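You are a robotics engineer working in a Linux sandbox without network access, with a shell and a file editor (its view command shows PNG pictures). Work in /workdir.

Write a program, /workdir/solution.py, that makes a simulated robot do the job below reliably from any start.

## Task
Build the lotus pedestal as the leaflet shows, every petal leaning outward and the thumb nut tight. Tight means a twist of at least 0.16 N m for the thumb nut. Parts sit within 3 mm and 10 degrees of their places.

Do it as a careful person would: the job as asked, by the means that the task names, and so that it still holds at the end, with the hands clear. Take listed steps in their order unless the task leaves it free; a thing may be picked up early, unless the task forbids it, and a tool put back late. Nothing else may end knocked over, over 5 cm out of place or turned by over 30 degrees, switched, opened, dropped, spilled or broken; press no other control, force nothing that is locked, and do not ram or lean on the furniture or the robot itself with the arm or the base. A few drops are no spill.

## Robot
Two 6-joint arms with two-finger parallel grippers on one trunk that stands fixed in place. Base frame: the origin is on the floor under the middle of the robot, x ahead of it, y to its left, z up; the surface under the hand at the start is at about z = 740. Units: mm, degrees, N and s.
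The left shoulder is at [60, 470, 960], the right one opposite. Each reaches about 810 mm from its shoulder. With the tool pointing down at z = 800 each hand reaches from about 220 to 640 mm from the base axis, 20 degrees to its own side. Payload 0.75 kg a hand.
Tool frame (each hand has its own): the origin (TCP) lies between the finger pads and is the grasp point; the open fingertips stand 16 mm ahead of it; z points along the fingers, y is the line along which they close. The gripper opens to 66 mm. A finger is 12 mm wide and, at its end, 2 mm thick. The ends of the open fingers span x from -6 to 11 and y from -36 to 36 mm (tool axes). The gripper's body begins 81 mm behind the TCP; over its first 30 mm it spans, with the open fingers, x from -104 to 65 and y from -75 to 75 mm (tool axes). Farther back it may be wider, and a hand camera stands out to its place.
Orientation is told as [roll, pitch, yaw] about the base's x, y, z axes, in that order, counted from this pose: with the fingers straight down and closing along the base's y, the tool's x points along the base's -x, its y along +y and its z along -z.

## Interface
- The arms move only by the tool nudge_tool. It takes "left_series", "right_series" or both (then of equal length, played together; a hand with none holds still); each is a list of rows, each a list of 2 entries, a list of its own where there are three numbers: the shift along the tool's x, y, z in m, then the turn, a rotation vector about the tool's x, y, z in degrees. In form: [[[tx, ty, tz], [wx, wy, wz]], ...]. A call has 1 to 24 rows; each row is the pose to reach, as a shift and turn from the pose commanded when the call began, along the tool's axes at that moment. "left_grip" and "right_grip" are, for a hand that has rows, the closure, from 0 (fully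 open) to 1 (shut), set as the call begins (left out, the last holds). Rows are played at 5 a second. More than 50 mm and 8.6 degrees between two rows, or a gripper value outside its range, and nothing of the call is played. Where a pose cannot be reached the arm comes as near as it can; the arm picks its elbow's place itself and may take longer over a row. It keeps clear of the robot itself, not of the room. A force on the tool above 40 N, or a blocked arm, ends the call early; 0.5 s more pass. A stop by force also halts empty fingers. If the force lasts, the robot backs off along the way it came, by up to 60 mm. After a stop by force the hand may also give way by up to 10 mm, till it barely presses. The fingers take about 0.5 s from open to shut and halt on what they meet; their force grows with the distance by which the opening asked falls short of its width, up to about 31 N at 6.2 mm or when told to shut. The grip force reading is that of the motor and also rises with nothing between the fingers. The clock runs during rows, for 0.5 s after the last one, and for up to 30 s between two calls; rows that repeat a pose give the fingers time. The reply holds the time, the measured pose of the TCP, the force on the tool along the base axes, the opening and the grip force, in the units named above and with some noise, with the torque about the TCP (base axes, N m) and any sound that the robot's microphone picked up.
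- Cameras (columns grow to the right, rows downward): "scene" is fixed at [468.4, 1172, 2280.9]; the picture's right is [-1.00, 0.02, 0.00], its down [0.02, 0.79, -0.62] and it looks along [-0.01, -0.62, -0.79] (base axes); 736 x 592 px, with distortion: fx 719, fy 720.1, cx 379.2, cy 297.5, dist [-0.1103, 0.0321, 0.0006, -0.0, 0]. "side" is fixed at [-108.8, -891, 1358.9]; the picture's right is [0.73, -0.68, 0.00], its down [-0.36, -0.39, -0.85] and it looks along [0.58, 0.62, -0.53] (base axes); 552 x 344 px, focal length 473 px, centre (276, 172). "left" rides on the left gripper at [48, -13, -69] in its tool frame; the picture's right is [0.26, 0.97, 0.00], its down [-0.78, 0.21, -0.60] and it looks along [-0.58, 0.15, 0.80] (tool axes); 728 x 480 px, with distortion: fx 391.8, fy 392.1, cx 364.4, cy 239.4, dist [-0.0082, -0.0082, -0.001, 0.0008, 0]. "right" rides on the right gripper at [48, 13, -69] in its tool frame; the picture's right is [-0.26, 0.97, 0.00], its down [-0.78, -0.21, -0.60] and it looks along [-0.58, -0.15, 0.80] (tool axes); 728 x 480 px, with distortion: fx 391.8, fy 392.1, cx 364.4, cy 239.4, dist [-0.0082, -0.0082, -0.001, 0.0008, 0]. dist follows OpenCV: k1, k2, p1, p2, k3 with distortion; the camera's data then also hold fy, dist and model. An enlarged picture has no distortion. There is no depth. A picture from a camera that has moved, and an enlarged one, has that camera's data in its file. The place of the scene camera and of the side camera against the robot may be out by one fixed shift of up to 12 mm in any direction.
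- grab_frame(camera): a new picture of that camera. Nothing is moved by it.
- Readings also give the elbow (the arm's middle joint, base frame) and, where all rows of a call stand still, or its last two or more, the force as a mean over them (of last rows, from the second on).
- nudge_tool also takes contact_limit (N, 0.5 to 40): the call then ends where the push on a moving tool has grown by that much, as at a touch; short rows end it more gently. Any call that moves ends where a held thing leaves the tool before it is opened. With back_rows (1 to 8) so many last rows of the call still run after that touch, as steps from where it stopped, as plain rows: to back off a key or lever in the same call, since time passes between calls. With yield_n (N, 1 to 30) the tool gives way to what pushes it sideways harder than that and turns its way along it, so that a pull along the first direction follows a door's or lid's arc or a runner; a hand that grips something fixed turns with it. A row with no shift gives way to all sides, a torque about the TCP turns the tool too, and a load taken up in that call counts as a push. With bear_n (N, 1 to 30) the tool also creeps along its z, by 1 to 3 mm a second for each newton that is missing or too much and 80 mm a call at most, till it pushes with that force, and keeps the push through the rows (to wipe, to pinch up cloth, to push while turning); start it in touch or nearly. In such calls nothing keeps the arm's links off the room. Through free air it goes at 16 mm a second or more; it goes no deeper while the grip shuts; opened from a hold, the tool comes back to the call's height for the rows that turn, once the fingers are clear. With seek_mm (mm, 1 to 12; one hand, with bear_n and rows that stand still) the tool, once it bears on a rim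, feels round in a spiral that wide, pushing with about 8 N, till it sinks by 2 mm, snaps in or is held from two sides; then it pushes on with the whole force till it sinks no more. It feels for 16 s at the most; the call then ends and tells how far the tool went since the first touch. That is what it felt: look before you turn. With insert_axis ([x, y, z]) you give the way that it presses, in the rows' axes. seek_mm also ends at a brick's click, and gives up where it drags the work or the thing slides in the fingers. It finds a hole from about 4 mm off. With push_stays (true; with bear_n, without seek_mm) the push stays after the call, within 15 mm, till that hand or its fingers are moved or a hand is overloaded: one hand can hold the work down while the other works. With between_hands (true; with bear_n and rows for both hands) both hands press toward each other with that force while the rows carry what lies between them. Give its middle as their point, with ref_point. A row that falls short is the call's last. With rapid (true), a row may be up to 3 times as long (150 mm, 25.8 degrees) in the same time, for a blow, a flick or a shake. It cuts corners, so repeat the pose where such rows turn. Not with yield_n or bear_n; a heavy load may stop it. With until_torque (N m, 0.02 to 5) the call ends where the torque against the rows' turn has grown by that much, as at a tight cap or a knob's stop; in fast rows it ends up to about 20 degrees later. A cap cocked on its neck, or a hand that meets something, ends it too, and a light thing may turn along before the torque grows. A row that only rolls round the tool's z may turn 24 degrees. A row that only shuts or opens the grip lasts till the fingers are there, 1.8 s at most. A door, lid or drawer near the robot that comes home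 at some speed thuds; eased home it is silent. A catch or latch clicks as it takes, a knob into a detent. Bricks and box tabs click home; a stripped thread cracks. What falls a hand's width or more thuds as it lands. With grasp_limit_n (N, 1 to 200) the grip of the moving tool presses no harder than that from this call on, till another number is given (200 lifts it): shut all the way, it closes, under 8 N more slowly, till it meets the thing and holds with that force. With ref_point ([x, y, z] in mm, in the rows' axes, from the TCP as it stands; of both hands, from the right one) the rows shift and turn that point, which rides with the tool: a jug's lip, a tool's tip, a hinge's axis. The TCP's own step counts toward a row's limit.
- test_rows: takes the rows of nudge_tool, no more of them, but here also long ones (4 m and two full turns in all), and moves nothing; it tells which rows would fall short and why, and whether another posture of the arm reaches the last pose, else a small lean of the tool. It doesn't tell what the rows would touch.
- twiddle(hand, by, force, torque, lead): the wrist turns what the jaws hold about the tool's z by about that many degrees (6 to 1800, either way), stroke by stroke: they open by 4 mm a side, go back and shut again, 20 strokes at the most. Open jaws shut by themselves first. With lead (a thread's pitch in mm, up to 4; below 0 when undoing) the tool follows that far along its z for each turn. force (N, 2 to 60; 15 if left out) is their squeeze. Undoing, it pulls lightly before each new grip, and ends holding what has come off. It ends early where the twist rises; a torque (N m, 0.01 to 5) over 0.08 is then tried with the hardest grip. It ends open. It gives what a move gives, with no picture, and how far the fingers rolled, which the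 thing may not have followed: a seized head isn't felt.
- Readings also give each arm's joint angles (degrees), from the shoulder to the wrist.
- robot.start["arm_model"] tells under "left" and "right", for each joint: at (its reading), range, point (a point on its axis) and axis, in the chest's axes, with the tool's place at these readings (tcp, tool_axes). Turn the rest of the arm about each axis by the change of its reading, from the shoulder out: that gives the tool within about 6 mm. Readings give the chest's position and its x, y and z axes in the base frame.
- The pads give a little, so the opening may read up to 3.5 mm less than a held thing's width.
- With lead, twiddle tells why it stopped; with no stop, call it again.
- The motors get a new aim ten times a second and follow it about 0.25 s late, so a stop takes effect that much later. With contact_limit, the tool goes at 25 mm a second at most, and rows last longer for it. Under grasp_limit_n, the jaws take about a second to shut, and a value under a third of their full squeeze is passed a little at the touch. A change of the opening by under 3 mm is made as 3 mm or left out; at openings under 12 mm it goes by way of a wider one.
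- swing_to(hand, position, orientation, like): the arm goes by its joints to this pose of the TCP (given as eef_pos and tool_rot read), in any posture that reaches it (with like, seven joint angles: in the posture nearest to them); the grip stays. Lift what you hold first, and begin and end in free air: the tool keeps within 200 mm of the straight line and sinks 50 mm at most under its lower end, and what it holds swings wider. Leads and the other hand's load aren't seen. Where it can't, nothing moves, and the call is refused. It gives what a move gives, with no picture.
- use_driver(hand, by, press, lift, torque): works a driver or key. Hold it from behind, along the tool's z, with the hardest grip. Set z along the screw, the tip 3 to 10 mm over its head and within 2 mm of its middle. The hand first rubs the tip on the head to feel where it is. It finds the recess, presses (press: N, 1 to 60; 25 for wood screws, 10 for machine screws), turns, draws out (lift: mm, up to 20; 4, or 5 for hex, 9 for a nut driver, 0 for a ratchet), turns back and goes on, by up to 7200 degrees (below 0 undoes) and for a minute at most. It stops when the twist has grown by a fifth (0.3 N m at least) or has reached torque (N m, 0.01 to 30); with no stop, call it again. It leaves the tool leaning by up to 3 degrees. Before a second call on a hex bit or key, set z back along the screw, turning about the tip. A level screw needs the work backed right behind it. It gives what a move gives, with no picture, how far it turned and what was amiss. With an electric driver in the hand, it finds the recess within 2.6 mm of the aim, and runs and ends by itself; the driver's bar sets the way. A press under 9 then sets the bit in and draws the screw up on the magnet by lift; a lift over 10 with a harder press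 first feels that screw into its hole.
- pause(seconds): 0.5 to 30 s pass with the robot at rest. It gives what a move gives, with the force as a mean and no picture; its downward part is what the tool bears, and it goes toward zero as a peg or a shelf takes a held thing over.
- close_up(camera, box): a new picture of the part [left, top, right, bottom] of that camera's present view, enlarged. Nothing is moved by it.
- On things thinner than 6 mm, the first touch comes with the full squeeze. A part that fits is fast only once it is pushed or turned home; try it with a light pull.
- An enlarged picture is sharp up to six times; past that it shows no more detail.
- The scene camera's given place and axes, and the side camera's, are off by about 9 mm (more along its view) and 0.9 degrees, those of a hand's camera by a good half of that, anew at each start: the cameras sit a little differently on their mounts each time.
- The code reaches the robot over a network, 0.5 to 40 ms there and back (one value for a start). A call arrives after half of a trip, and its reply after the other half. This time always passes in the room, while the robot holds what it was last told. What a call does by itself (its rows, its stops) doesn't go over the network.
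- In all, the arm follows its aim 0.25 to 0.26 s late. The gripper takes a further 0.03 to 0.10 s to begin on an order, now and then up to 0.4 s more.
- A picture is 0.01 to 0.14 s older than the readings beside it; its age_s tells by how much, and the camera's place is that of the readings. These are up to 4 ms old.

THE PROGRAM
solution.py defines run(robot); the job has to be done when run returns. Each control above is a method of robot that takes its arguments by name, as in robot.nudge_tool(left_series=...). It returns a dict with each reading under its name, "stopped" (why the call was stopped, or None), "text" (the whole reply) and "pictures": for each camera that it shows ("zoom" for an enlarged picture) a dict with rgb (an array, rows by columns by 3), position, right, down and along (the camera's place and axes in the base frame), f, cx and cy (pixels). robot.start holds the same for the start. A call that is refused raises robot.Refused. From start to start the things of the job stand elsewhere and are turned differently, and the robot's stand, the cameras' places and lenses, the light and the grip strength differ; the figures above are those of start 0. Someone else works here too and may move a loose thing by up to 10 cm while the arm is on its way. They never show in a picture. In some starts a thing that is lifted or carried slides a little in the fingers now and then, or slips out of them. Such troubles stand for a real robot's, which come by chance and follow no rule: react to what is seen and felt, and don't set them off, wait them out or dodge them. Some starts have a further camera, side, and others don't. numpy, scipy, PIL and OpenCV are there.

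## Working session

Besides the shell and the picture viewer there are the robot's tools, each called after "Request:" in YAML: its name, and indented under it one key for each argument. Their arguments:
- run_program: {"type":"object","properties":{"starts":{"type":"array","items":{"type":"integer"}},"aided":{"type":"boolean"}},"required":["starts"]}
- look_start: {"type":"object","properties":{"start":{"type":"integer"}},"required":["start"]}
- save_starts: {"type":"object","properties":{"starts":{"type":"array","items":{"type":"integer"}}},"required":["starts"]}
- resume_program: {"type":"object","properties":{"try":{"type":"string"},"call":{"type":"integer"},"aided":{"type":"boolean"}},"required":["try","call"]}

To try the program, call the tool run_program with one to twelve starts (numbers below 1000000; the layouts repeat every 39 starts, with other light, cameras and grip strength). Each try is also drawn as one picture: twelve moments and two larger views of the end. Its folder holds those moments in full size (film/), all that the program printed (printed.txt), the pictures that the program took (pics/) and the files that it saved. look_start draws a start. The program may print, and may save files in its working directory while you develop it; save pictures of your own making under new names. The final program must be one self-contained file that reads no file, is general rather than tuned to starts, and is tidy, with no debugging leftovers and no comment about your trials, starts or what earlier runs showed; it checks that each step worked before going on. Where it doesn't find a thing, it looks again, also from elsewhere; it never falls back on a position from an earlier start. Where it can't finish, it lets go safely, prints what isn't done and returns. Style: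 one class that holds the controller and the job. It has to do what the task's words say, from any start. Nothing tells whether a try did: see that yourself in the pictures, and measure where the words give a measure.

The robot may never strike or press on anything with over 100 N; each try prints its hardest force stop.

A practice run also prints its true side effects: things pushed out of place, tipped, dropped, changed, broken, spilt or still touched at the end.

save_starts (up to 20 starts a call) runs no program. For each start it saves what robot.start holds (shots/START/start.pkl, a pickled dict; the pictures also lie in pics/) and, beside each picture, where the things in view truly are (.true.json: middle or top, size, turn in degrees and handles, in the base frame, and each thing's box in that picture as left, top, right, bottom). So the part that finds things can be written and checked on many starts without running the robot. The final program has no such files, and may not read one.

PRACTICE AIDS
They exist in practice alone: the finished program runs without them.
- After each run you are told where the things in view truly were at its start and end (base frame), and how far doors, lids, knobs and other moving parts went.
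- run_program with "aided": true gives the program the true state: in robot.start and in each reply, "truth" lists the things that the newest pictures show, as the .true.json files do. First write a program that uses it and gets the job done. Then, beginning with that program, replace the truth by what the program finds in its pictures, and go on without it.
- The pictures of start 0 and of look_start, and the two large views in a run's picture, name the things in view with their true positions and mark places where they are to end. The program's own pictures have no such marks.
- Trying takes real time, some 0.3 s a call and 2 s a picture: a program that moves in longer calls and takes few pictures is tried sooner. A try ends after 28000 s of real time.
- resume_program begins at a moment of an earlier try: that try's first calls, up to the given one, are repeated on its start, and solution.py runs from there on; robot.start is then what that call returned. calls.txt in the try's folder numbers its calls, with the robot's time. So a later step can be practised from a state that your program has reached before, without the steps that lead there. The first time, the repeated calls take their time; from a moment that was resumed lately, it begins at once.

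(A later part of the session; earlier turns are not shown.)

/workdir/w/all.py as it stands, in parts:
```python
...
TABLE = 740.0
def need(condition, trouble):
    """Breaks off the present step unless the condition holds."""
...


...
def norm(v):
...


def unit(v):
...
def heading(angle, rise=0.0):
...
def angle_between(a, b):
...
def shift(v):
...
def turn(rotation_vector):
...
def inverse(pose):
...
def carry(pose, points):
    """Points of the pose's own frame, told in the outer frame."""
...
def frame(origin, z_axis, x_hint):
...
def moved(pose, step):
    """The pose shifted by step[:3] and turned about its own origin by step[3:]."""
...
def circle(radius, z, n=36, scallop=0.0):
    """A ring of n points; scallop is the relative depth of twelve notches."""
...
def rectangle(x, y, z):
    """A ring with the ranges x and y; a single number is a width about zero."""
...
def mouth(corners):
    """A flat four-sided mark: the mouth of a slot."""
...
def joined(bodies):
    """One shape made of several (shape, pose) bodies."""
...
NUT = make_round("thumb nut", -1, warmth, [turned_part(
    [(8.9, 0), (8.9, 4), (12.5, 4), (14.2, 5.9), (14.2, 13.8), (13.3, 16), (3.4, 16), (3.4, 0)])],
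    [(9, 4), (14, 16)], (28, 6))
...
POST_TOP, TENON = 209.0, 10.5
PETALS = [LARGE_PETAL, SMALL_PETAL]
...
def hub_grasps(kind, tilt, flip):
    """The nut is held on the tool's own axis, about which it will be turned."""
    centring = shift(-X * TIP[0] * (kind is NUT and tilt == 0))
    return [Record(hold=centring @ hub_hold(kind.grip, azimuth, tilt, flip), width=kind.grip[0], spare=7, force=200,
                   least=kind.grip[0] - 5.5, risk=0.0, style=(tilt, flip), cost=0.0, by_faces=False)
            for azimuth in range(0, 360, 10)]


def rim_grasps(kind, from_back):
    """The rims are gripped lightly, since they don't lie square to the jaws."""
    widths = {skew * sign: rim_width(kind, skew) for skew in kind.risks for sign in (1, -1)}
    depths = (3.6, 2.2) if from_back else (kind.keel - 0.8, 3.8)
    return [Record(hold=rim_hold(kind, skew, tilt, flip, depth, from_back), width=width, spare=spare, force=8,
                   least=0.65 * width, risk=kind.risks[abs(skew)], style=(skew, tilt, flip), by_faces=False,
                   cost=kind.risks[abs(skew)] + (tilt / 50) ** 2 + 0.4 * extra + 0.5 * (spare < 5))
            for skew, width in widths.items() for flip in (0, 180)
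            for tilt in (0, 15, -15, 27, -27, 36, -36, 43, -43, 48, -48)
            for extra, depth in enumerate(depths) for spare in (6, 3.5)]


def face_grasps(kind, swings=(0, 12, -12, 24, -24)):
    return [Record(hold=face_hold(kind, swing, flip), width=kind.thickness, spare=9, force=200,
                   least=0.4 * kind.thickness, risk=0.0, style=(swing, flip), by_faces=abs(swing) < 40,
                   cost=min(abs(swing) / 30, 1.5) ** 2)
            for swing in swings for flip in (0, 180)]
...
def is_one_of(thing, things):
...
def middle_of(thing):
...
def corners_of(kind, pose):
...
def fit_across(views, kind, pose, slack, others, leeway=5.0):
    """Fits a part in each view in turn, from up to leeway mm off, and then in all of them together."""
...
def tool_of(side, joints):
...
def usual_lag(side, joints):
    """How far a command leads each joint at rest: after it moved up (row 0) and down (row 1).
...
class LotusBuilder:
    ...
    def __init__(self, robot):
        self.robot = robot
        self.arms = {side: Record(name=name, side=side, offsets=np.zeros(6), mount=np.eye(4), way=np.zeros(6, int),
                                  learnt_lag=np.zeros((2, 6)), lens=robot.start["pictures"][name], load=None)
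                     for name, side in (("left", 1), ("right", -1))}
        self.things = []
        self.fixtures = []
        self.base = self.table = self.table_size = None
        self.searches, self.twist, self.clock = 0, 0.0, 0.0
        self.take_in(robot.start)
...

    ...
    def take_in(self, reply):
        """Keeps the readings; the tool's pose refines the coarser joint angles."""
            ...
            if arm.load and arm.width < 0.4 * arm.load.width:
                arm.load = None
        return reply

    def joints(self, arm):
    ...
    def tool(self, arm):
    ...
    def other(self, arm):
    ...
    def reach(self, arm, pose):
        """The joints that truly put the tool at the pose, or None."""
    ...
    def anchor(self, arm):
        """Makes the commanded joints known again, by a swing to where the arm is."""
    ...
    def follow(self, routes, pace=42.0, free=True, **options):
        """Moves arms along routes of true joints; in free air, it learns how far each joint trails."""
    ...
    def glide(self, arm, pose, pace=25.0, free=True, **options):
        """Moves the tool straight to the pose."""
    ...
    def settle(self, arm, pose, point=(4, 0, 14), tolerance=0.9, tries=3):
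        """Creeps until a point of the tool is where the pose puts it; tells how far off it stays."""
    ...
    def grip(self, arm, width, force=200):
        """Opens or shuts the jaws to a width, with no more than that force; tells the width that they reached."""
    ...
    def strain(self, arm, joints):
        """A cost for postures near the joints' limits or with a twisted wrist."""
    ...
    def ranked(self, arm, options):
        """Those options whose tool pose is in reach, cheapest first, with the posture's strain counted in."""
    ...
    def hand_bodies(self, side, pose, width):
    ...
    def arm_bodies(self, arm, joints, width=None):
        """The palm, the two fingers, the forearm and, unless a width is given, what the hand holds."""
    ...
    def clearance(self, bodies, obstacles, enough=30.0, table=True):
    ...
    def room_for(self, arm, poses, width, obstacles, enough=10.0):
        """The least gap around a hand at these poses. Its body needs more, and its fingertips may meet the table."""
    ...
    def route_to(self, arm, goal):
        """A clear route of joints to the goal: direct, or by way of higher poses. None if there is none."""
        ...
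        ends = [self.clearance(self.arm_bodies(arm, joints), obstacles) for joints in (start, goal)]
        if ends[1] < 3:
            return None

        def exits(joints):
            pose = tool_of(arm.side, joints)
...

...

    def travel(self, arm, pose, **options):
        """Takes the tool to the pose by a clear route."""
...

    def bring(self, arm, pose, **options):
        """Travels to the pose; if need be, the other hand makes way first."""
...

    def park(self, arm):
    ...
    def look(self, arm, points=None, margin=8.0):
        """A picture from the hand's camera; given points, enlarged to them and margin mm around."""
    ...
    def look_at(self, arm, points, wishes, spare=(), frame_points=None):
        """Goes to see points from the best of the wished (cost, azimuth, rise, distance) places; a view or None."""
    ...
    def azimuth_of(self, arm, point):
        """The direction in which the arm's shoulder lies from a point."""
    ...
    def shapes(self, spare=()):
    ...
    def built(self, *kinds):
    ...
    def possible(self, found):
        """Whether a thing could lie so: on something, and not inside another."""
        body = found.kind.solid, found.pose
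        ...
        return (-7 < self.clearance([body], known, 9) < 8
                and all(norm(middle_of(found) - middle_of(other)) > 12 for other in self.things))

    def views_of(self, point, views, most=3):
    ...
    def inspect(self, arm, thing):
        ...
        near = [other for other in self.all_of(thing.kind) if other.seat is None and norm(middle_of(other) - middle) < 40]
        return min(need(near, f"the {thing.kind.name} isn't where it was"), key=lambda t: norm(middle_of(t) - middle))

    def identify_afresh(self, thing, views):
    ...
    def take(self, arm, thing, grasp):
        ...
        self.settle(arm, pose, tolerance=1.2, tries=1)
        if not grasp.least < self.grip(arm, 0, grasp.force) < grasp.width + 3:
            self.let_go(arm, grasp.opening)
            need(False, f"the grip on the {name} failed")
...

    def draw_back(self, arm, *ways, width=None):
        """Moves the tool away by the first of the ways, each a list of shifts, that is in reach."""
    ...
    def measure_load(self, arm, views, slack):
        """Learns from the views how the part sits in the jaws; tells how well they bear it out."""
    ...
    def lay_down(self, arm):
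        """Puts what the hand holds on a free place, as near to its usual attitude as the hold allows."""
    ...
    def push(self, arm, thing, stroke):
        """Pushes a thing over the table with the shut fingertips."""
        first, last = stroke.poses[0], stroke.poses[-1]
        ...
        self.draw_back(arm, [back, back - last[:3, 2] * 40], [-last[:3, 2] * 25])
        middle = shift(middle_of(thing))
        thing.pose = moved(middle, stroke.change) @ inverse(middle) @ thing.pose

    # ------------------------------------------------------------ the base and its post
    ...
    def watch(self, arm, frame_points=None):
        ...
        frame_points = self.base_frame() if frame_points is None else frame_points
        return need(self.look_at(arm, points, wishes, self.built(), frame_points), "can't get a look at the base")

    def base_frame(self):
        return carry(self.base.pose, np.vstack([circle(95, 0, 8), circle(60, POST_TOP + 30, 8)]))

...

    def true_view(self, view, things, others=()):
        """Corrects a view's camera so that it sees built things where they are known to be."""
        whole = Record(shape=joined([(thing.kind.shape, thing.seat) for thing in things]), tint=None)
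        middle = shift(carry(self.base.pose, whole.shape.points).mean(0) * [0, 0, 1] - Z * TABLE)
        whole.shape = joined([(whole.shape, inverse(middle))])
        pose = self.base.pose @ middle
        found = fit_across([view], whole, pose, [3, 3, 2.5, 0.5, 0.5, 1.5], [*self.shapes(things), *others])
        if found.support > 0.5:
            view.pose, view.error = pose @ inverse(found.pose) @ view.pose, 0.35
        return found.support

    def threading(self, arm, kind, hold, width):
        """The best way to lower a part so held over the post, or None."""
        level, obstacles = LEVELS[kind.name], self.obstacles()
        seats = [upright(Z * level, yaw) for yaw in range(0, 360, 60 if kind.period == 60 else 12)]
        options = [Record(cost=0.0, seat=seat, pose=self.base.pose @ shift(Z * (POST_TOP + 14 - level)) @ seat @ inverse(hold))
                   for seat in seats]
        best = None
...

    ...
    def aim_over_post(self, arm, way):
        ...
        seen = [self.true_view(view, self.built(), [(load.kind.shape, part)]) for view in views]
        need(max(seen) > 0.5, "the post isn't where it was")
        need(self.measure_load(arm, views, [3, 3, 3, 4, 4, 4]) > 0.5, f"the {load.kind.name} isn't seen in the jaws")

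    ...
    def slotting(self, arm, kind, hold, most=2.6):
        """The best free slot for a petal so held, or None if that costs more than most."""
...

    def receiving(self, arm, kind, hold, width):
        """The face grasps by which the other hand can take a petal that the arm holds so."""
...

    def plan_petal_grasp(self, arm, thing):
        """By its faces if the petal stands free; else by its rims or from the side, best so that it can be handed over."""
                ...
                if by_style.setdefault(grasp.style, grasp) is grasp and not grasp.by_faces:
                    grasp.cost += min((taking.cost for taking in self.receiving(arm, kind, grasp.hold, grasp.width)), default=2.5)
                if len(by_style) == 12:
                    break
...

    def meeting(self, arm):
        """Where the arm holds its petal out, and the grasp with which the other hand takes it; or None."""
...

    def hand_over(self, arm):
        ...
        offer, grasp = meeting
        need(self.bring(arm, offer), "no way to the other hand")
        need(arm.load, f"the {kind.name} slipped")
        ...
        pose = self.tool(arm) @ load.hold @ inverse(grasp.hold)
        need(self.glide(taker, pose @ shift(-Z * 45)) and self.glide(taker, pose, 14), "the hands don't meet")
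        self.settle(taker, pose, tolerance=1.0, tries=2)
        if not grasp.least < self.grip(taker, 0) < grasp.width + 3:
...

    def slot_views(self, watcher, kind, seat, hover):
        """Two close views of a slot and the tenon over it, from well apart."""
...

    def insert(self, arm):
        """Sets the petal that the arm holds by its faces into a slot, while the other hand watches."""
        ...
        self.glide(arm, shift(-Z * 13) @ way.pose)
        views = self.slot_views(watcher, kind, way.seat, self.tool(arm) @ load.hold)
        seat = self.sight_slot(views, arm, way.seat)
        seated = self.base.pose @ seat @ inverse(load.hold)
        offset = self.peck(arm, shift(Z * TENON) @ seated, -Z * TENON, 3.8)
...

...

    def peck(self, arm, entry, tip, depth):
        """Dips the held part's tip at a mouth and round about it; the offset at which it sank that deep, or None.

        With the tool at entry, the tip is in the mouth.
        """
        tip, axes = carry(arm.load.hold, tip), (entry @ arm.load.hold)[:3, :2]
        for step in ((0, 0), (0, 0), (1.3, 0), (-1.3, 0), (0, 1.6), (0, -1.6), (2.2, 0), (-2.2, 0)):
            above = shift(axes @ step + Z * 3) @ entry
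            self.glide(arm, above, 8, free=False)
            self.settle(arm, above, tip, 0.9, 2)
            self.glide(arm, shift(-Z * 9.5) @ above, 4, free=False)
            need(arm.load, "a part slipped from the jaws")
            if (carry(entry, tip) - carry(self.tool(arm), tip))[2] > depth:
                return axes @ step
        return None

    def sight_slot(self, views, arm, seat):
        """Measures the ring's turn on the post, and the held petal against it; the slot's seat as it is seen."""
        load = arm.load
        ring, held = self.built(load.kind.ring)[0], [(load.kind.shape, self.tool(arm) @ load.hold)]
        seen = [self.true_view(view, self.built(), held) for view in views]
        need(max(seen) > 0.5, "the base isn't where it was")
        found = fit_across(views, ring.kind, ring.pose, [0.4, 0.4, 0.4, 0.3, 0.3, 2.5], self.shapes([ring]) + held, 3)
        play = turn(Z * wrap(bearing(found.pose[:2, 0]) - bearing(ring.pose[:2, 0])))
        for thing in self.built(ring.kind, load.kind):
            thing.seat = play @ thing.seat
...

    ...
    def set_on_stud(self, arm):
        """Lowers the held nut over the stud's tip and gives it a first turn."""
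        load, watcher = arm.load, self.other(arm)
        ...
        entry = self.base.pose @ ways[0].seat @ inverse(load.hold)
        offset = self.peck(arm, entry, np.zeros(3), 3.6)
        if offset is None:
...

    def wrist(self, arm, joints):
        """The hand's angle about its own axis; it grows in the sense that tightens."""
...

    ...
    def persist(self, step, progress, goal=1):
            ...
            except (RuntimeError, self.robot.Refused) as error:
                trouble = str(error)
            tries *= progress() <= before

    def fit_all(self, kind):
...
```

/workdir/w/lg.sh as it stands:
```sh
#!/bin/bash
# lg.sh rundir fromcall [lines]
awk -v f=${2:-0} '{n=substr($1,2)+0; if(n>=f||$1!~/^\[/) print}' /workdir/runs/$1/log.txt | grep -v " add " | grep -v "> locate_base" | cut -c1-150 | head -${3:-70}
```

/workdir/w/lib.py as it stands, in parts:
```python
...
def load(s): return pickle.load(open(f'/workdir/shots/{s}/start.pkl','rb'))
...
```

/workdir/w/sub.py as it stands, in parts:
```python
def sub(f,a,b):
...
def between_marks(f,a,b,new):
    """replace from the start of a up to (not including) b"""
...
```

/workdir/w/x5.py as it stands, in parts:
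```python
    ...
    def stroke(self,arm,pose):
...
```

View /tmp/m.png

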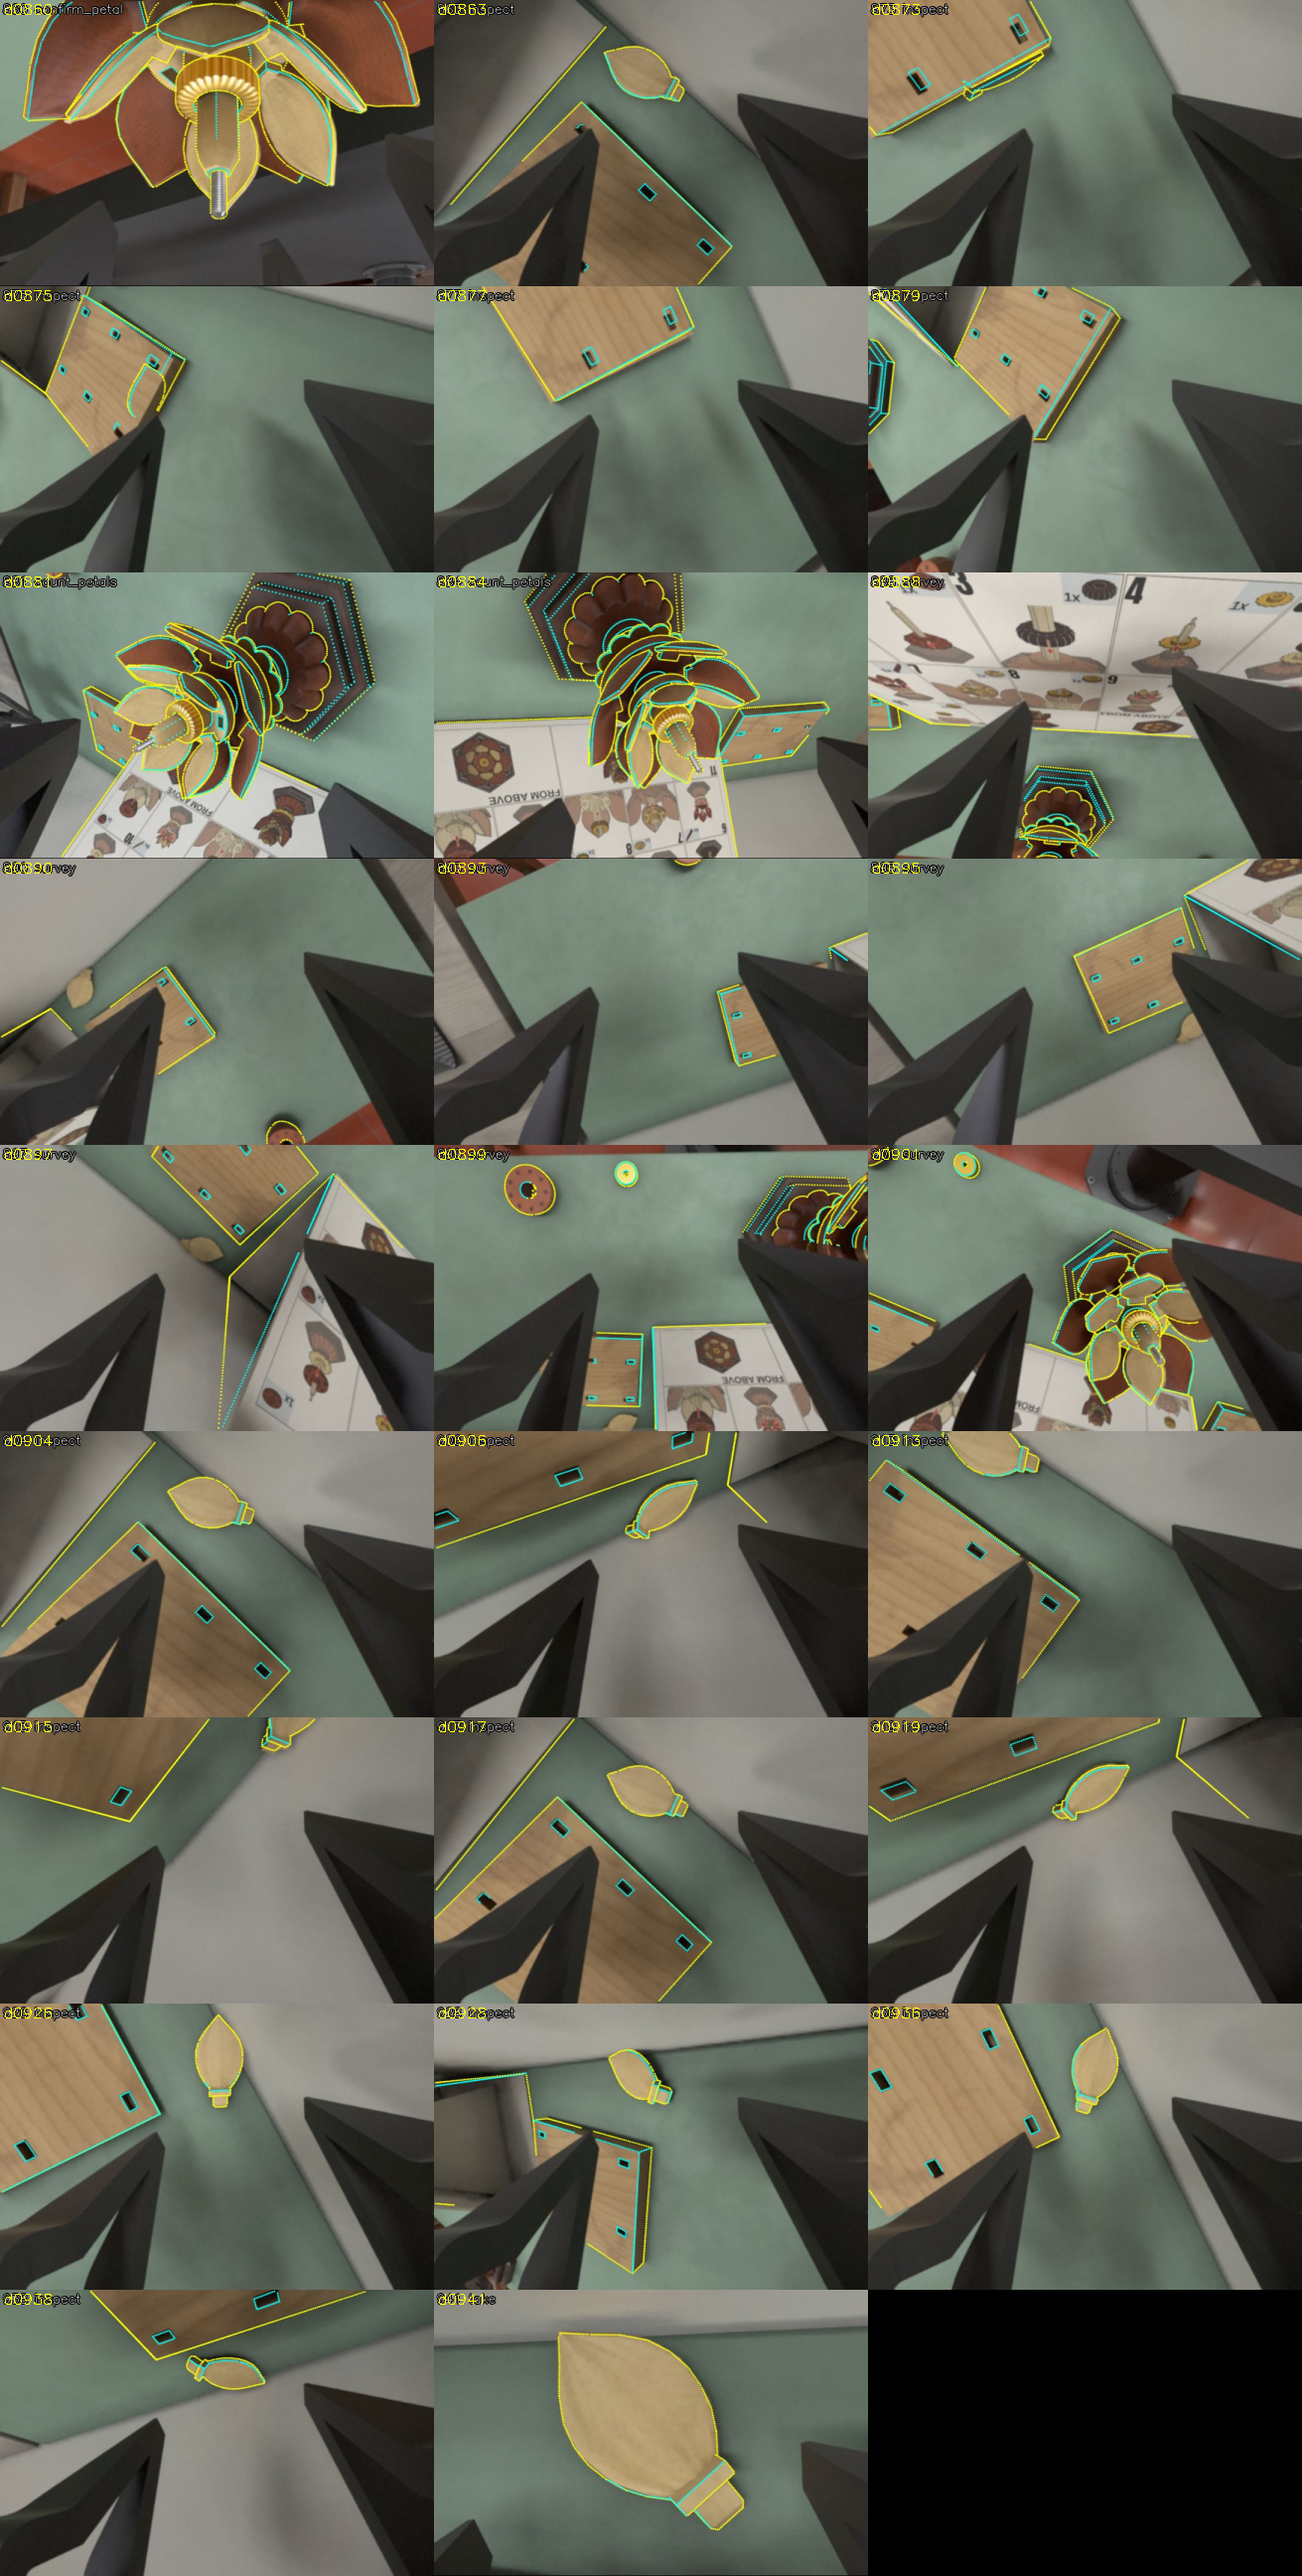

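```bash
cd /workdir; bash w/lg.sh 027_start9 905 300 | grep -v "settle\|true_view\|petal_in\|> inspect\|straddle" | cut -c1-125 | sed -E 's/ +/ /g' | head -60; tail -3 runs/027_start{9,14,21}/printed.txt
```

```text
[905 1369s] roll -125.88 True q6 -126.50 M 0.05 w 26.70 err [0.3 -0.1 19.2] yaw -170.48
[906 1370s] roll -123.38 True q6 -123.90 M 0.06 w 26.70 err [0.3 -0.1 19.2] yaw -170.48
[907 1370s] roll -120.88 True q6 -121.40 M 0.00 w 26.70 err [0.3 -0.0 19.1] yaw -170.48
[908 1372s] grip right -> 41.80
[909 1372s] sight_nut left -> thumb nut@[398.4 -35.3 933.5]
[910 1374s] roll -155.00 True q6 -154.70 M 0.00 w 41.80 err [-1.0 -0.7 18.2] yaw -170.31
[913 1377s] grip right -> 26.70
[915 1383s] roll 135.00 True q6 134.30 M 0.04 w 26.70 err [-2.4 1.1 1.9] yaw -170.31
[916 1384s] grip right -> 41.50
[918 1384s] sight_nut left -> thumb nut@[395.0 -31.1 932.6]
[919 1389s] roll -155.00 True q6 -154.59 M 0.02 w 41.50 err [-0.5 1.0 13.6] yaw -16.40
[922 1392s] grip right -> 0.00
[923 1393s] grip right -> 42.30
[925 1393s] sight_nut left -> thumb nut@[393.9 -31.1 932.7]
[926 1396s] grip right -> 56.30
[935 1404s] grip right -> 26.70
[937 1411s] roll 135.00 True q6 134.11 M 0.00 w 26.70 err [-1.6 0.2 4.8] yaw 103.58
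[938 1412s] grip right -> 41.50
[940 1412s] sight_nut left -> thumb nut@[393.1 -28.1 932.5]
[941 1417s] roll -155.00 True q6 -154.88 M -0.04 w 41.50 err [0.2 0.2 10.9] yaw -138.31
[944 1420s] grip right -> 26.70
[945 1423s] STOPPED nudge_tool stopped in row 9 (right hand): the held thing left the tool; the commanded pose is now the me
[945 1423s] roll 135.00 False q6 -72.50 M -0.02 w 0.00 err [3.4 -3.7 6.0] yaw -138.31
[945 1423s] > tighten right [393.0 -29.4 955.0]
[946 1424s] grip right -> 42.30
[946 1424s] !! turn_nut RuntimeError("the thumb nut doesn't get tight")
[946 1424s] > turn_nut
[950 1425s] sight_nut left -> thumb nut@[386.9 -18.3 932.9]
[951 1428s] grip right -> 56.30
[960 1438s] grip right -> 26.70
[961 1440s] STOPPED nudge_tool stopped in row 6 (right hand): the held thing left the tool; the commanded pose is now the me
[961 1440s] roll 135.00 False q6 -103.69 M -0.03 w 0.00 err [6.1 -2.9 8.3] yaw -149.81
[961 1440s] > tighten right [386.9 -18.3 955.4]
[962 1442s] grip right -> 41.50
[964 1442s] sight_nut left -> thumb nut@[377.2 -19.1 932.7]
[965 1444s] grip right -> 55.40
[972 1453s] grip right -> 26.40
[972 1453s] > tighten right [377.2 -19.1 955.2]
[973 1454s] roll 2.74 True q6 1.41 M 0.23 w 26.40 err [-1.6 0.1 16.8] yaw -151.41
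[974 1455s] roll 5.24 True q6 3.81 M 0.24 w 26.70 err [-1.5 0.1 16.8] yaw -151.41
[975 1456s] roll 7.74 True q6 6.41 M 0.22 w 26.70 err [-1.4 0.1 16.8] yaw -151.41
[976 1457s] roll 10.24 True q6 9.11 M 0.18 w 26.70 err [-1.2 0.2 16.8] yaw -151.41
[977 1458s] roll 12.74 True q6 11.42 M 0.19 w 26.40 err [-1.2 0.3 16.6] yaw -151.41
[978 1459s] roll 15.24 True q6 14.00 M 0.23 w 26.70 err [-1.0 0.3 16.6] yaw -151.41
[979 1460s] roll 17.74 True q6 16.30 M 0.29 w 26.70 err [-0.8 0.3 16.5] yaw -151.41
[980 1461s] grip right -> 41.80
[981 1462s] grip right -> 55.70
[983 1464s] grip right -> 55.70tail: option used in invalid context -- 3
```

```bash
cd /workdir; for s in 9 14 21; do echo == $s; tail -n 2 runs/027_start$s/printed.txt | cut -c1-200;  grep -A400 "> turn_nut" runs/027_start$s/log.txt | grep "roll\|sight_nut\|STOPPED\|!!" | grep -v "roll -155.00" | sed -E 's/ +/ /g; s/STOPPED nudge_tool stopped in row/STOP/; s/\(right hand\): the //; s/; the comm.*//; s/sight_nut left -> thumb nut@\[[^ ]+ [^ ]+ /z=/; s/^\[([0-9]+) [0-9]+s\]/\1/; s/roll //; s/ True//; s/ q6 [^ ]+//; s/err \[[^ ]+ [^ ]+ /e/; s/ w [^ ]+//; s/\]//; s/\.([0-9])[0-9] /.\1 /' | awk '{printf "%s | ", $0}' | cut -c1-2300; echo; done
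```

```text
== 9
Not done: 5 x small petal not fitted
built 15 calls 988 sim 1472.4 real 2697 cpu 144
829 z=938.4 | 834 135.0 M 0.03 e0.2 yaw -103.76 | 836 z=937.6 | 841 135.0 M 0.02 e6.2 yaw -107.18 | 843 z=936.7 | 848 STOP 4 torque grew by the amount asked | 848 135.0 False M -0.03 e2.6 yaw -111.63 | 849 -136.9 M 0.02 e14.3 yaw -111.63 | 850 -134.4 M 0.04 e14.4 yaw -111.63 | 851 -131.9 M 0.04 e14.5 yaw -111.63 | 853 z=936.6 | 858 135.0 M -0.01 e5.0 yaw -111.86 | 861 z=936.2 | 866 135.0 M 0.01 e6.2 yaw 173.81 | 869 z=935.9 | 874 135.0 M 0.05 e7.9 yaw 164.52 | 877 z=934.6 | 882 135.0 M -0.01 e7.2 yaw 54.83 | 885 z=935.0 | 890 135.0 M 0.01 e5.4 yaw -167.23 | 892 z=934.2 | 897 135.0 M 0.04 e10.3 yaw -169.73 | 899 z=933.8 | 904 STOP 4 torque grew by the amount asked | 904 135.0 False M -0.03 e7.4 yaw -170.48 | 905 -125.8 M 0.05 e19.2 yaw -170.48 | 906 -123.3 M 0.06 e19.2 yaw -170.48 | 907 -120.8 M 0.00 e19.1 yaw -170.48 | 909 z=933.5 | 915 135.0 M 0.04 e1.9 yaw -170.31 | 918 z=932.6 | 925 z=932.7 | 937 135.0 M 0.00 e4.8 yaw 103.58 | 940 z=932.5 | 945 STOP 9 held thing left the tool | 945 135.0 False M -0.02 e6.0 yaw -138.31 | 946 !! turn_nut RuntimeError("the thumb nut doesn't get tight") | 950 z=932.9 | 961 STOP 6 held thing left the tool | 961 135.0 False M -0.03 e8.3 yaw -149.81 | 964 z=932.7 | 973 2.7 M 0.23 e16.8 yaw -151.41 | 974 5.2 M 0.24 e16.8 yaw -151.41 | 975 7.7 M 0.22 e16.8 yaw -151.41 | 976 10.2 M 0.18 e16.8 yaw -151.41 | 977 12.7 M 0.19 e16.6 yaw -151.41 | 978 15.2 M 0.23 e16.6 yaw -151.41 | 979 17.7 M 0.29 e16.5 yaw -151.41 | 

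== 14
Not done: 1 x small petal not fitted
built 19 calls 1133 sim 1727.3 real 3432 cpu 200
1035 z=938.6 | 1040 135.0 M 0.03 e3.1 yaw -46.42 | 1043 z=937.3 | 1046 135.0 M 0.00 e3.6 yaw -46.40 | 1049 z=936.5 | 1053 STOP 4 torque grew by the amount asked | 1053 135.0 False M -0.06 e2.8 yaw -47.05 | 1054 -115.5 M -0.08 e13.8 yaw -47.05 | 1055 -113.0 M 0.02 e13.7 yaw -47.05 | 1056 -110.5 M 0.03 e13.5 yaw -47.05 | 1059 z=936.3 | 1064 135.0 M 0.01 e1.8 yaw -107.24 | 1066 z=935.8 | 1069 135.0 M 0.02 e2.2 yaw -107.26 | 1072 z=934.9 | 1075 135.0 M 0.03 e2.9 yaw -49.03 | 1078 z=934.0 | 1082 STOP 4 torque grew by the amount asked | 1082 135.0 False M -0.02 e6.4 yaw -48.74 | 1083 -133.2 M 0.06 e18.0 yaw -48.74 | 1084 -130.7 M 0.03 e18.0 yaw -48.74 | 1085 -128.2 M 0.02 e17.9 yaw -48.74 | 1088 z=933.9 | 1094 135.0 M 0.04 e4.0 yaw -48.82 | 1097 z=933.4 | 1103 135.0 M 0.02 e4.7 yaw -48.92 | 1106 z=932.5 | 1112 STOP 4 held thing left the tool | 1112 135.0 False M 0.00 e6.5 yaw -48.80 | 1115 z=932.3 | 1122 2.8 M 0.10 e12.6 yaw -65.46 | 1123 5.3 M 0.21 e12.1 yaw -65.46 | 1124 7.8 M 0.36 e12.1 yaw -65.46 | 

== 21
Not done: 1 x small petal not fitted
built 19 calls 1119 sim 1699.1 real 3502 cpu 191
1015 z=938.1 | 1018 135.0 M 0.03 e5.2 yaw 179.35 | 1020 z=937.4 | 1025 STOP 5 torque grew by the amount asked | 1025 135.0 False M -0.06 e6.2 yaw 177.40 | 1026 -95.1 M 0.03 e18.1 yaw 177.40 | 1027 -92.6 M 0.05 e18.0 yaw 177.40 | 1028 -90.1 M 0.04 e18.0 yaw 177.40 | 1030 z=937.3 | 1035 135.0 M 0.03 e6.2 yaw 177.39 | 1037 z=936.5 | 1041 STOP 5 torque grew by the amount asked | 1041 135.0 False M -0.04 e5.6 yaw 177.67 | 1042 -94.4 M 0.00 e17.4 yaw 177.67 | 1043 -91.9 M 0.07 e17.4 yaw 177.67 | 1044 -89.4 M 0.07 e17.5 yaw 177.67 | 1046 z=936.0 | 1051 135.0 M 0.04 e3.5 yaw 177.41 | 1053 z=935.2 | 1056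 135.0 M 0.03 e4.0 yaw 177.91 | 1058 z=934.4 | 1061 135.0 M 0.04 e3.9 yaw 177.38 | 1063 z=933.6 | 1067 135.0 M 0.06 e5.3 yaw 177.21 | 1069 z=932.7 | 1074 STOP 3 torque grew by the amount asked | 1074 135.0 False M -0.01 e6.6 yaw 177.19 | 1075 -140.4 M 0.01 e18.6 yaw 177.19 | 1076 -137.9 M 0.06 e18.6 yaw 177.19 | 1077 -135.4 M 0.03 e18.6 yaw 177.19 | 1080 z=933.1 | 1085 STOP 20 torque grew by the amount asked | 1085 135.0 False M -0.01 e3.2 yaw -2.35 | 1086 57.6 M 0.03 e15.1 yaw -2.35 | 1087 60.1 M 0.03 e15.1 yaw -2.35 | 1088 62.6 M 0.00 e15.1 yaw -2.35 | 1091 z=932.3 | 1096 STOP 17 held thing left the tool | 1096 135.0 False M 0.00 e5.3 yaw 176.38 | 1099 z=932.4 | 1108 2.5 M 0.34 e13.7 yaw 35.99 | 1109 5.0 M 0.39 e13.6 yaw 35.99 | 
```

```bash
cd /workdir; cat > /tmp/e2.py <<'EOF'
exec(open('/workdir/w/dev.py').read())
np.set_printoptions(precision=2,suppress=True,linewidth=200)
R=np.load('/tmp/lag.npy'); R=R[(R[:,3]==0)&(R[:,4]==0)]
R=R[np.lexsort((R[:,2],R[:,1],R[:,0]))]
q,dq,lag=R[:,6:12],R[:,12:18],R[:,18:24]
U=np.array([usual_lag(int(r[1]),r[6:12]) for r in R]); res=lag-np.where(dq>0,U[:,0],U[:,1])
for run in set(map(tuple,R[:,:2])):
    m=(R[:,0]==run[0])&(R[:,1]==run[1])
    for j in range(6):
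        for sg in (1,-1):
            k=m&(dq[:,j]*sg>0.4)
            if k.sum(): res[k,j]-=np.median(res[k,j])
same=(R[1:,0]==R[:-1,0])&(R[1:,1]==R[:-1,1]); size=np.abs(dq).max(1)
for lo,hi in ((0,5),(5,15),(15,50),(50,400)):
  for name,sg in (('same way',1),('reversed',-1)):
    out=[]
    for j in range(6):
        k=same&(np.abs(dq[1:,j])>0.3)&(np.abs(dq[:-1,j])>0.3)&(dq[1:,j]*dq[:-1,j]*sg>0)&(size[1:]>lo)&(size[1:]<=hi)&(size[:-1]<15)&(np.abs(res[1:,j])<1.2)&(np.abs(res[:-1,j])<1.2)
        a,b=res[:-1,j][k],res[1:,j][k]; out.append('%4d sd%.2f g%.2f'%(k.sum(),b.std(),(a@b)/(a@a)))
    print(lo,hi,name,' | '.join(out))
EOF
python3 /tmp/e2.py
```

```text
0 5 same way  131 sd0.11 g0.23 |  622 sd0.19 g0.35 |  809 sd0.32 g0.32 |  633 sd0.34 g0.22 | 1037 sd0.26 g0.22 |  663 sd0.39 g0.22
0 5 reversed   31 sd0.22 g0.06 |  185 sd0.20 g-0.09 |  450 sd0.31 g0.12 |  635 sd0.33 g0.06 |  592 sd0.27 g0.03 |  532 sd0.42 g-0.10
5 15 same way   99 sd0.07 g0.11 |  240 sd0.21 g0.18 |  284 sd0.33 g0.23 |  204 sd0.31 g0.14 |  267 sd0.28 g0.18 |  250 sd0.35 g0.17
5 15 reversed   43 sd0.12 g-0.09 |   89 sd0.20 g0.43 |  125 sd0.32 g-0.00 |  188 sd0.27 g-0.02 |  209 sd0.26 g0.12 |  184 sd0.34 g-0.05
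15 50 same way   64 sd0.18 g0.32 |  216 sd0.22 g0.23 |  171 sd0.37 g0.14 |  221 sd0.30 g0.30 |  205 sd0.31 g0.16 |  160 sd0.39 g0.07
15 50 reversed   98 sd0.17 g0.01 |   90 sd0.24 g0.36 |  188 sd0.36 g0.02 |   81 sd0.31 g-0.17 |  162 sd0.24 g-0.05 |  148 sd0.29 g-0.01
50 400 same way   42 sd0.15 g-0.41 |  183 sd0.18 g0.25 |  233 sd0.42 g0.19 |  315 sd0.24 g0.00 |  326 sd0.36 g0.11 |  273 sd0.32 g0.03
50 400 reversed  176 sd0.18 g-0.02 |  238 sd0.30 g-0.04 |  297 sd0.43 g0.13 |  106 sd0.20 g0.06 |  272 sd0.24 g0.03 |  219 sd0.35 g0.14
```

```bash
cd /workdir; cat > /tmp/ed.py <<'EOF'
exec(open('/workdir/w/sub.py').read())
f='src/f_control.py'
between_marks(f,'    def travel(self','    def bring','''    def edge_away(self, arm):
        """Moves a hemmed-in hand a short way, to where it has more room; False if it isn't or it can't."""
        here, obstacles = self.tool(arm), self.obstacles(arm)

        def gap(joints):
            return self.clearance(self.arm_bodies(arm, joints), obstacles, 45)

        now = gap(self.joints(arm))
        ways = [np.array(way) - 1.0 for way in np.ndindex(3, 3, 3) if way != (1, 1, 1) and now < 22]
        lines = [self.line(arm, here, shift(unit(way) * far) @ here) for way in ways for far in (22, 55)]
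        found = [(gap(line[-1]), line) for line in lines if line]
        for end, line in sorted(found, key=lambda entry: -entry[0]):
            if end > now + 5 and min(gap(joints) for joints in line) > min(now, 8) - 1.5:
                return self.follow({arm.side: line}, 18, False)
        return False

    def travel(self, arm, pose, **options):
        """Takes the tool to the pose by a clear route."""
        goal = self.reach(arm, pose)
        if goal is None or self.clearance(self.arm_bodies(arm, goal), self.obstacles(arm), 4) < 3:
            return False
        route = self.route_to(arm, goal)
        while route is None and self.edge_away(arm):
            route = self.route_to(arm, goal)
        if route is not None and not arm.anchored:
            self.anchor(arm)
        return route is not None and self.follow({arm.side: route}, 36.0 if arm.load else 45.0, **options)

''')
sub(f,'''        if ends[1] < 3:
            return None

''','''
''')
sub(f,'''        route = self.route_to(arm, goal)
        while route is None and self.edge_away(arm):
            route = self.route_to(arm, goal)
''','''        route = self.route_to(arm, goal)
        if route is None and self.edge_away(arm):
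            route = self.route_to(arm, goal)
''')
sub(f,'''        self.fixtures = []
''','''        self.fixtures, self.mirages = [], []
''')

f='src/j_stack.py'
between_marks(f,'    def true_view','    def threading','''    def true_view(self, view, things, others=()):
        """Corrects a view's camera so that it sees built things where they are known to be.

        Petals have play in their slots, so they count only where too little else shows.
        """
        for chosen in ([thing for thing in things if not is_one_of(thing.kind, PETALS)], things):
            whole = Record(shape=joined([(thing.kind.shape, thing.seat) for thing in chosen]), tint=None)
            middle = shift(carry(self.base.pose, whole.shape.points).mean(0) * [0, 0, 1] - Z * TABLE)
            whole.shape = joined([(whole.shape, inverse(middle))])
            pose = self.base.pose @ middle
            found = fit_across([view], whole, pose, [3, 3, 2.5, 0.5, 0.5, 1.5], [*self.shapes(chosen), *others])
            if found.support > 0.5:
                view.pose, view.error = pose @ inverse(found.pose) @ view.pose, 0.35
                break
        return found.support

''')
sub(f,'''        return need(self.look_at(arm, points, wishes, self.built(), frame_points), "can't get a look at the base")
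''','''        view = self.look_at(arm, points, wishes, self.built(), frame_points)
        if view is None and not self.other(arm).load and self.park(self.other(arm)):
            view = self.look_at(arm, points, wishes, self.built(), frame_points)
        return need(view, "can't get a look at the base")
''')
sub(f,'''        need(max(seen) > 0.5, "the post isn't where it was")
''','''        if min(seen) < 0.5 and load.kind is NUT:
            views += self.side_views(watcher, carry(self.base.pose, circle(3, POST_TOP, 6)), top, views[:1])
            seen += [self.true_view(view, self.built(), [(load.kind.shape, part)]) for view in views[2:]]
        need(max(seen) > 0.5, "the post isn't where it was")
''')
sub(f,'''    def base_frame(self):''','''    def side_views(self, arm, points, frame_points, earlier=()):
        """Close views of points, from well apart, as many as make two with the earlier ones."""
        target, views = points.mean(0), list(earlier)
        toward = self.azimuth_of(arm, target)
        for _ in range(2 - len(earlier)):
            taken = [(view.pose[:3, 3] - target) * [1, 1, 0] for view in views]
            wishes = [(abs(rise - 35) / 50 + distance / 120 + (not taken) * (abs(aside) < 30) * 0.4
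                       + sum(max(60 - angle_between(eye, heading(toward + aside)), 0) / 12 for eye in taken),
                       toward + aside, rise, distance)
                      for aside in range(-75, 91, 15) for rise in (22, 35, 50) for distance in (170, 220)]
            views += filter(None, [self.look_at(arm, points, wishes, frame_points=frame_points)])
        return views[len(earlier):]

    def base_frame(self):''')

f='src/k_petal.py'
between_marks(f,'    def slot_views','    def insert','')
sub(f,'''        views = self.slot_views(watcher, kind, way.seat, self.tool(arm) @ load.hold)
        seat = self.sight_slot(views, arm, way.seat)
''','''        hover = self.tool(arm) @ load.hold
        points = np.vstack([carry(self.base.pose @ way.seat, rectangle(6.5, 11, 0.5)),
                            carry(hover, np.vstack([rectangle(7, 14, -TENON), rectangle(9, 19, 2)]))])
        shown = np.vstack([corners_of(kind, hover), corners_of(kind.ring, self.built(kind.ring)[0].pose)])
        seat = self.sight_slot(need(self.side_views(watcher, points, shown), "can't get a look at the slot"), arm, way.seat)
''')
between_marks(f,'    def receiving','    def plan_petal_grasp','''    def receiving(self, arm, kind, hold, width, least):
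        """The face grasps by which the other hand can take a petal that the arm holds so, with that gap between them."""
        holding, releasing = (self.hand_bodies(arm.side, inverse(hold), opening) for opening in (width, width + 12))
        clear = []
        for grasp in face_grasps(kind):
            coming = [body for back in (0, 30) for body in
                      self.hand_bodies(-arm.side, inverse(grasp.hold) @ shift(-Z * back), grasp.width + 2 * grasp.spare)]
            gap = self.clearance(coming, holding, 12, table=False)
            gap = self.clearance(self.hand_bodies(-arm.side, inverse(grasp.hold), grasp.width), releasing, gap, table=False)
            if gap > least:
                grasp.cost += (1 - gap / 12) ** 2 + max(3.5 - gap, 0) / 2
                clear.append(grasp)
        return clear

''')
sub(f,'''                    grasp.cost += min((taking.cost for taking in self.receiving(arm, kind, grasp.hold, grasp.width)), default=2.5)
''','''                    takings = self.receiving(arm, kind, grasp.hold, grasp.width, 3.5)
                    grasp.cost += min((taking.cost for taking in takings), default=2.5)
''')
between_marks(f,'    def meeting(self','        need(self.bring(arm, offer)','''    def meetings(self, arm):
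        """Yields poses at which the arm may hold its petal out, each with the grasp by which the other hand takes it."""
        load, taker, obstacles = arm.load, self.other(arm), self.obstacles()
        grasps = sorted(self.receiving(arm, load.kind, load.hold, load.width, 1.2), key=lambda grasp: grasp.cost)
        grasps = [grasp for grasp in grasps if self.slotting(taker, load.kind, grasp.hold, 4.5)][:6] or grasps[:2]
        front = carry(self.table, [-self.table_size[0], 0, 0])[0]
        places = [[front + x, self.base.pose[1, 3] + y * arm.side, z]
                  for x in (80, 140) for y, z in ((130, 990), (40, 1040), (170, 930))]
        options, offered = [], []
        for place, grasp, (aside, rise, roll) in product(places, grasps, np.ndindex(5, 4, 8)):
            pointing = heading(self.azimuth_of(taker, place) + 130 + 25 * aside, -5 - 20 * rise)
            pose = frame(place, pointing, Z) @ turn(Z * 45 * roll)
            giving = self.reach(arm, pose @ grasp.hold @ inverse(load.hold))
            if giving is not None:
                cost = self.strain(arm, giving) + (place[2] - 930) / 400 + np.abs(giving - self.joints(arm)).max() / 400
                options.append(Record(cost=cost + grasp.cost, place=place, pose=pose, grasp=grasp, giving=giving))
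        for option in self.ranked(taker, options)[:150]:
            poses = [option.pose @ shift(-Z * back) for back in (0, 30, 62)]
            offer = tool_of(arm.side, option.giving)
            forearm = self.arm_bodies(arm, option.giving)[3:4]
            if (option.place not in offered and self.room_for(arm, [offer, offer @ shift(-Z * 55)], 66, obstacles, 20) >= 20
                    and self.room_for(taker, poses, 30, obstacles + forearm, 20) >= 20):
                offered.append(option.place)
                yield offer, option.grasp

    def hand_over(self, arm):
        """Passes a petal, held by its rims, to the other hand, which takes it by its faces; each try at another place."""
        load, taker, kind = arm.load, self.other(arm), arm.load.kind
        meetings = list(islice(self.meetings(arm), load.tries))
        if not meetings:
            return self.lay_down(arm)
        offer, grasp = meetings[-1]
''')
sub(f,'''        need(self.glide(taker, pose @ shift(-Z * 45)) and self.glide(taker, pose, 14), "the hands don't meet")
''','''        need(self.glide(taker, pose @ shift(-Z * 45)) and self.settle(taker, pose @ shift(-Z * 45), tolerance=3) < 4
             and self.glide(taker, pose, 14), "the hands don't meet")
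''')
between_marks(f,'    def peck','    def sight_slot','''    def peck(self, arm, entry, tip, depth):
        """Dips the held part's tip at a mouth and round about it; the offset at which it sank that deep, or None.

        With the tool at entry, the tip is in the mouth. Each dip makes up for how far the earlier ones strayed.
        """
        tip, lead = carry(arm.load.hold, tip), np.zeros(3)
        goals = [(entry @ arm.load.hold)[:3, :2] @ step
                 for step in ((0, 0), (1.5, 0), (-1.5, 0), (0, 2), (0, -2), (3, 0), (-3, 0))]
        for count in range(11):
            offset = goals[0] + lead
            above = shift(offset + Z * 3.5) @ entry
            self.glide(arm, above, 8, free=False)
            self.settle(arm, above, tip, 1.5 if count else 0.9, 2)
            self.glide(arm, shift(-Z * (depth + 6.2)) @ above, 4, free=False)
            need(arm.load, "a part slipped from the jaws")
            landed = carry(self.tool(arm), tip) - carry(entry, tip)
            if -landed[2] > depth:
                return offset
            stray = (landed - goals[0]) * [1, 1, 0]
            lead = np.clip(lead - 0.6 * stray, -4, 4)
            if norm(stray) < 1.2:
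                goals.append(goals.pop(0))
        return None

''')

f='src/l_nut.py'
between_marks(f,'        offset = self.peck(arm, entry','        arm.load = None','''        offset = self.peck(arm, entry, np.zeros(3), 5.5)
        if offset is not None:
            self.glide(arm, shift(offset - Z * 11) @ entry, 4, free=False)
        if offset is None or not self.sits_on_stud(watcher, arm):
            self.draw_back(arm, [Z * 25])
            need(False, "the thumb nut doesn't go over the stud")
''')
sub(f,'Lowers the held nut over the stud\'s tip and gives it a first turn.','Lowers the held nut over the stud\'s tip, down to the thread.')
sub(f,'''    def wrist(self''','''    def sits_on_stud(self, watcher, arm):
        """Whether the watching hand sees the held nut upright and well down on the stud."""
        part = self.tool(arm) @ need(arm.load, "the thumb nut slipped").hold
        view = self.look(watcher, carry(self.base.pose, np.vstack([circle(45, 140, 6), circle(15, POST_TOP + 15, 6)])))
        self.true_view(view, self.built(), [(NUT.shape, part)])
        self.measure_load(arm, [view], [2, 2, 3, 5, 5, 5])
        seat = inverse(self.base.pose) @ self.tool(arm) @ arm.load.hold
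        return seat[2, 3] < POST_TOP - 6 and norm(seat[:2, 3]) < 2.6 and angle_between(seat[:3, 2], Z) < 9

    def wrist(self''')

f='src/c_parts.py'
sub(f,'''    """The rims are gripped lightly, since they don't lie square to the jaws."""''','''    """The more the rims lie askew to the jaws, the more lightly they are gripped."""''')
sub(f,'''width=width, spare=spare, force=8,
                   least=0.65 * width, risk=kind.risks[abs(skew)], style=(skew, tilt, flip), by_faces=False,
''','''width=width, spare=spare,
                   forces=(8, 18) if kind.risks[abs(skew)] < 0.45 else (9,), least=0.65 * width,
                   risk=kind.risks[abs(skew)], style=(skew, tilt, flip), by_faces=False,
''')
sub(f,'spare=7, force=200,','spare=7, forces=(200,),')
sub(f,'spare=9, force=200,','spare=9, forces=(200,),')

f='src/i_handle.py'
sub(f,'''        if not grasp.least < self.grip(arm, 0, grasp.force) < grasp.width + 3:
''','''        if not all(grasp.least < self.grip(arm, 0, force) < grasp.width + 3 for force in grasp.forces):
''')
sub(f,'''        return min(need(near, f"the {thing.kind.name} isn't where it was"), key=lambda t: norm(middle_of(t) - middle))
''','''        self.mirages += [] if near else [(thing.kind, middle)]
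        return min(need(near, f"the {thing.kind.name} isn't where it was"), key=lambda t: norm(middle_of(t) - middle))
''')
sub(f,'''        middle = shift(middle_of(thing))
        thing.pose = moved(middle, stroke.change) @ inverse(middle) @ thing.pose
''','''        middle, likely = shift(middle_of(thing)), min(0.5 + 30 / norm(stroke.change[:3]), 1)
        thing.pose = moved(middle, stroke.change * likely) @ inverse(middle) @ thing.pose
''')
sub(f,'"""Pushes a thing over the table with the shut fingertips."""','"""Pushes a thing over the table with the shut fingertips; on a long stroke it is likely to be left behind."""')
f='src/h_find.py'
sub(f,'''        """Whether a thing could lie so: on something, and not inside another."""''','''        """Whether a thing could lie so: on something, not inside another, and not where it twice proved a mirage."""''')
sub(f,'''                and all(norm(middle_of(found) - middle_of(other)) > 12 for other in self.things))''','''                and all(norm(middle_of(found) - middle_of(other)) > 12 for other in self.things)
                and sum(kind is found.kind and norm(middle_of(found) - place) < 8 for kind, place in self.mirages) < 2)''')
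f='src/m_job.py'
sub(f,'''                trouble = str(error)
''','''                trouble = str(error)
                self.take_in(self.robot.pause(seconds=0.5))
''')
EOF
python3 /tmp/ed.py; head -14 src/a_geom.py; grep -n "\.force\b\|meeting(" src/*.py w/*.py | grep -v "w/all.py"
```

```text
"""Builds the lotus pedestal with two arms and their hand cameras."""
from functools import lru_cache
from itertools import islice
from types import SimpleNamespace as Record

import cv2
import numpy as np

cv2.setNumThreads(1)

X, Y, Z = np.eye(3)
TABLE = 740.0
```

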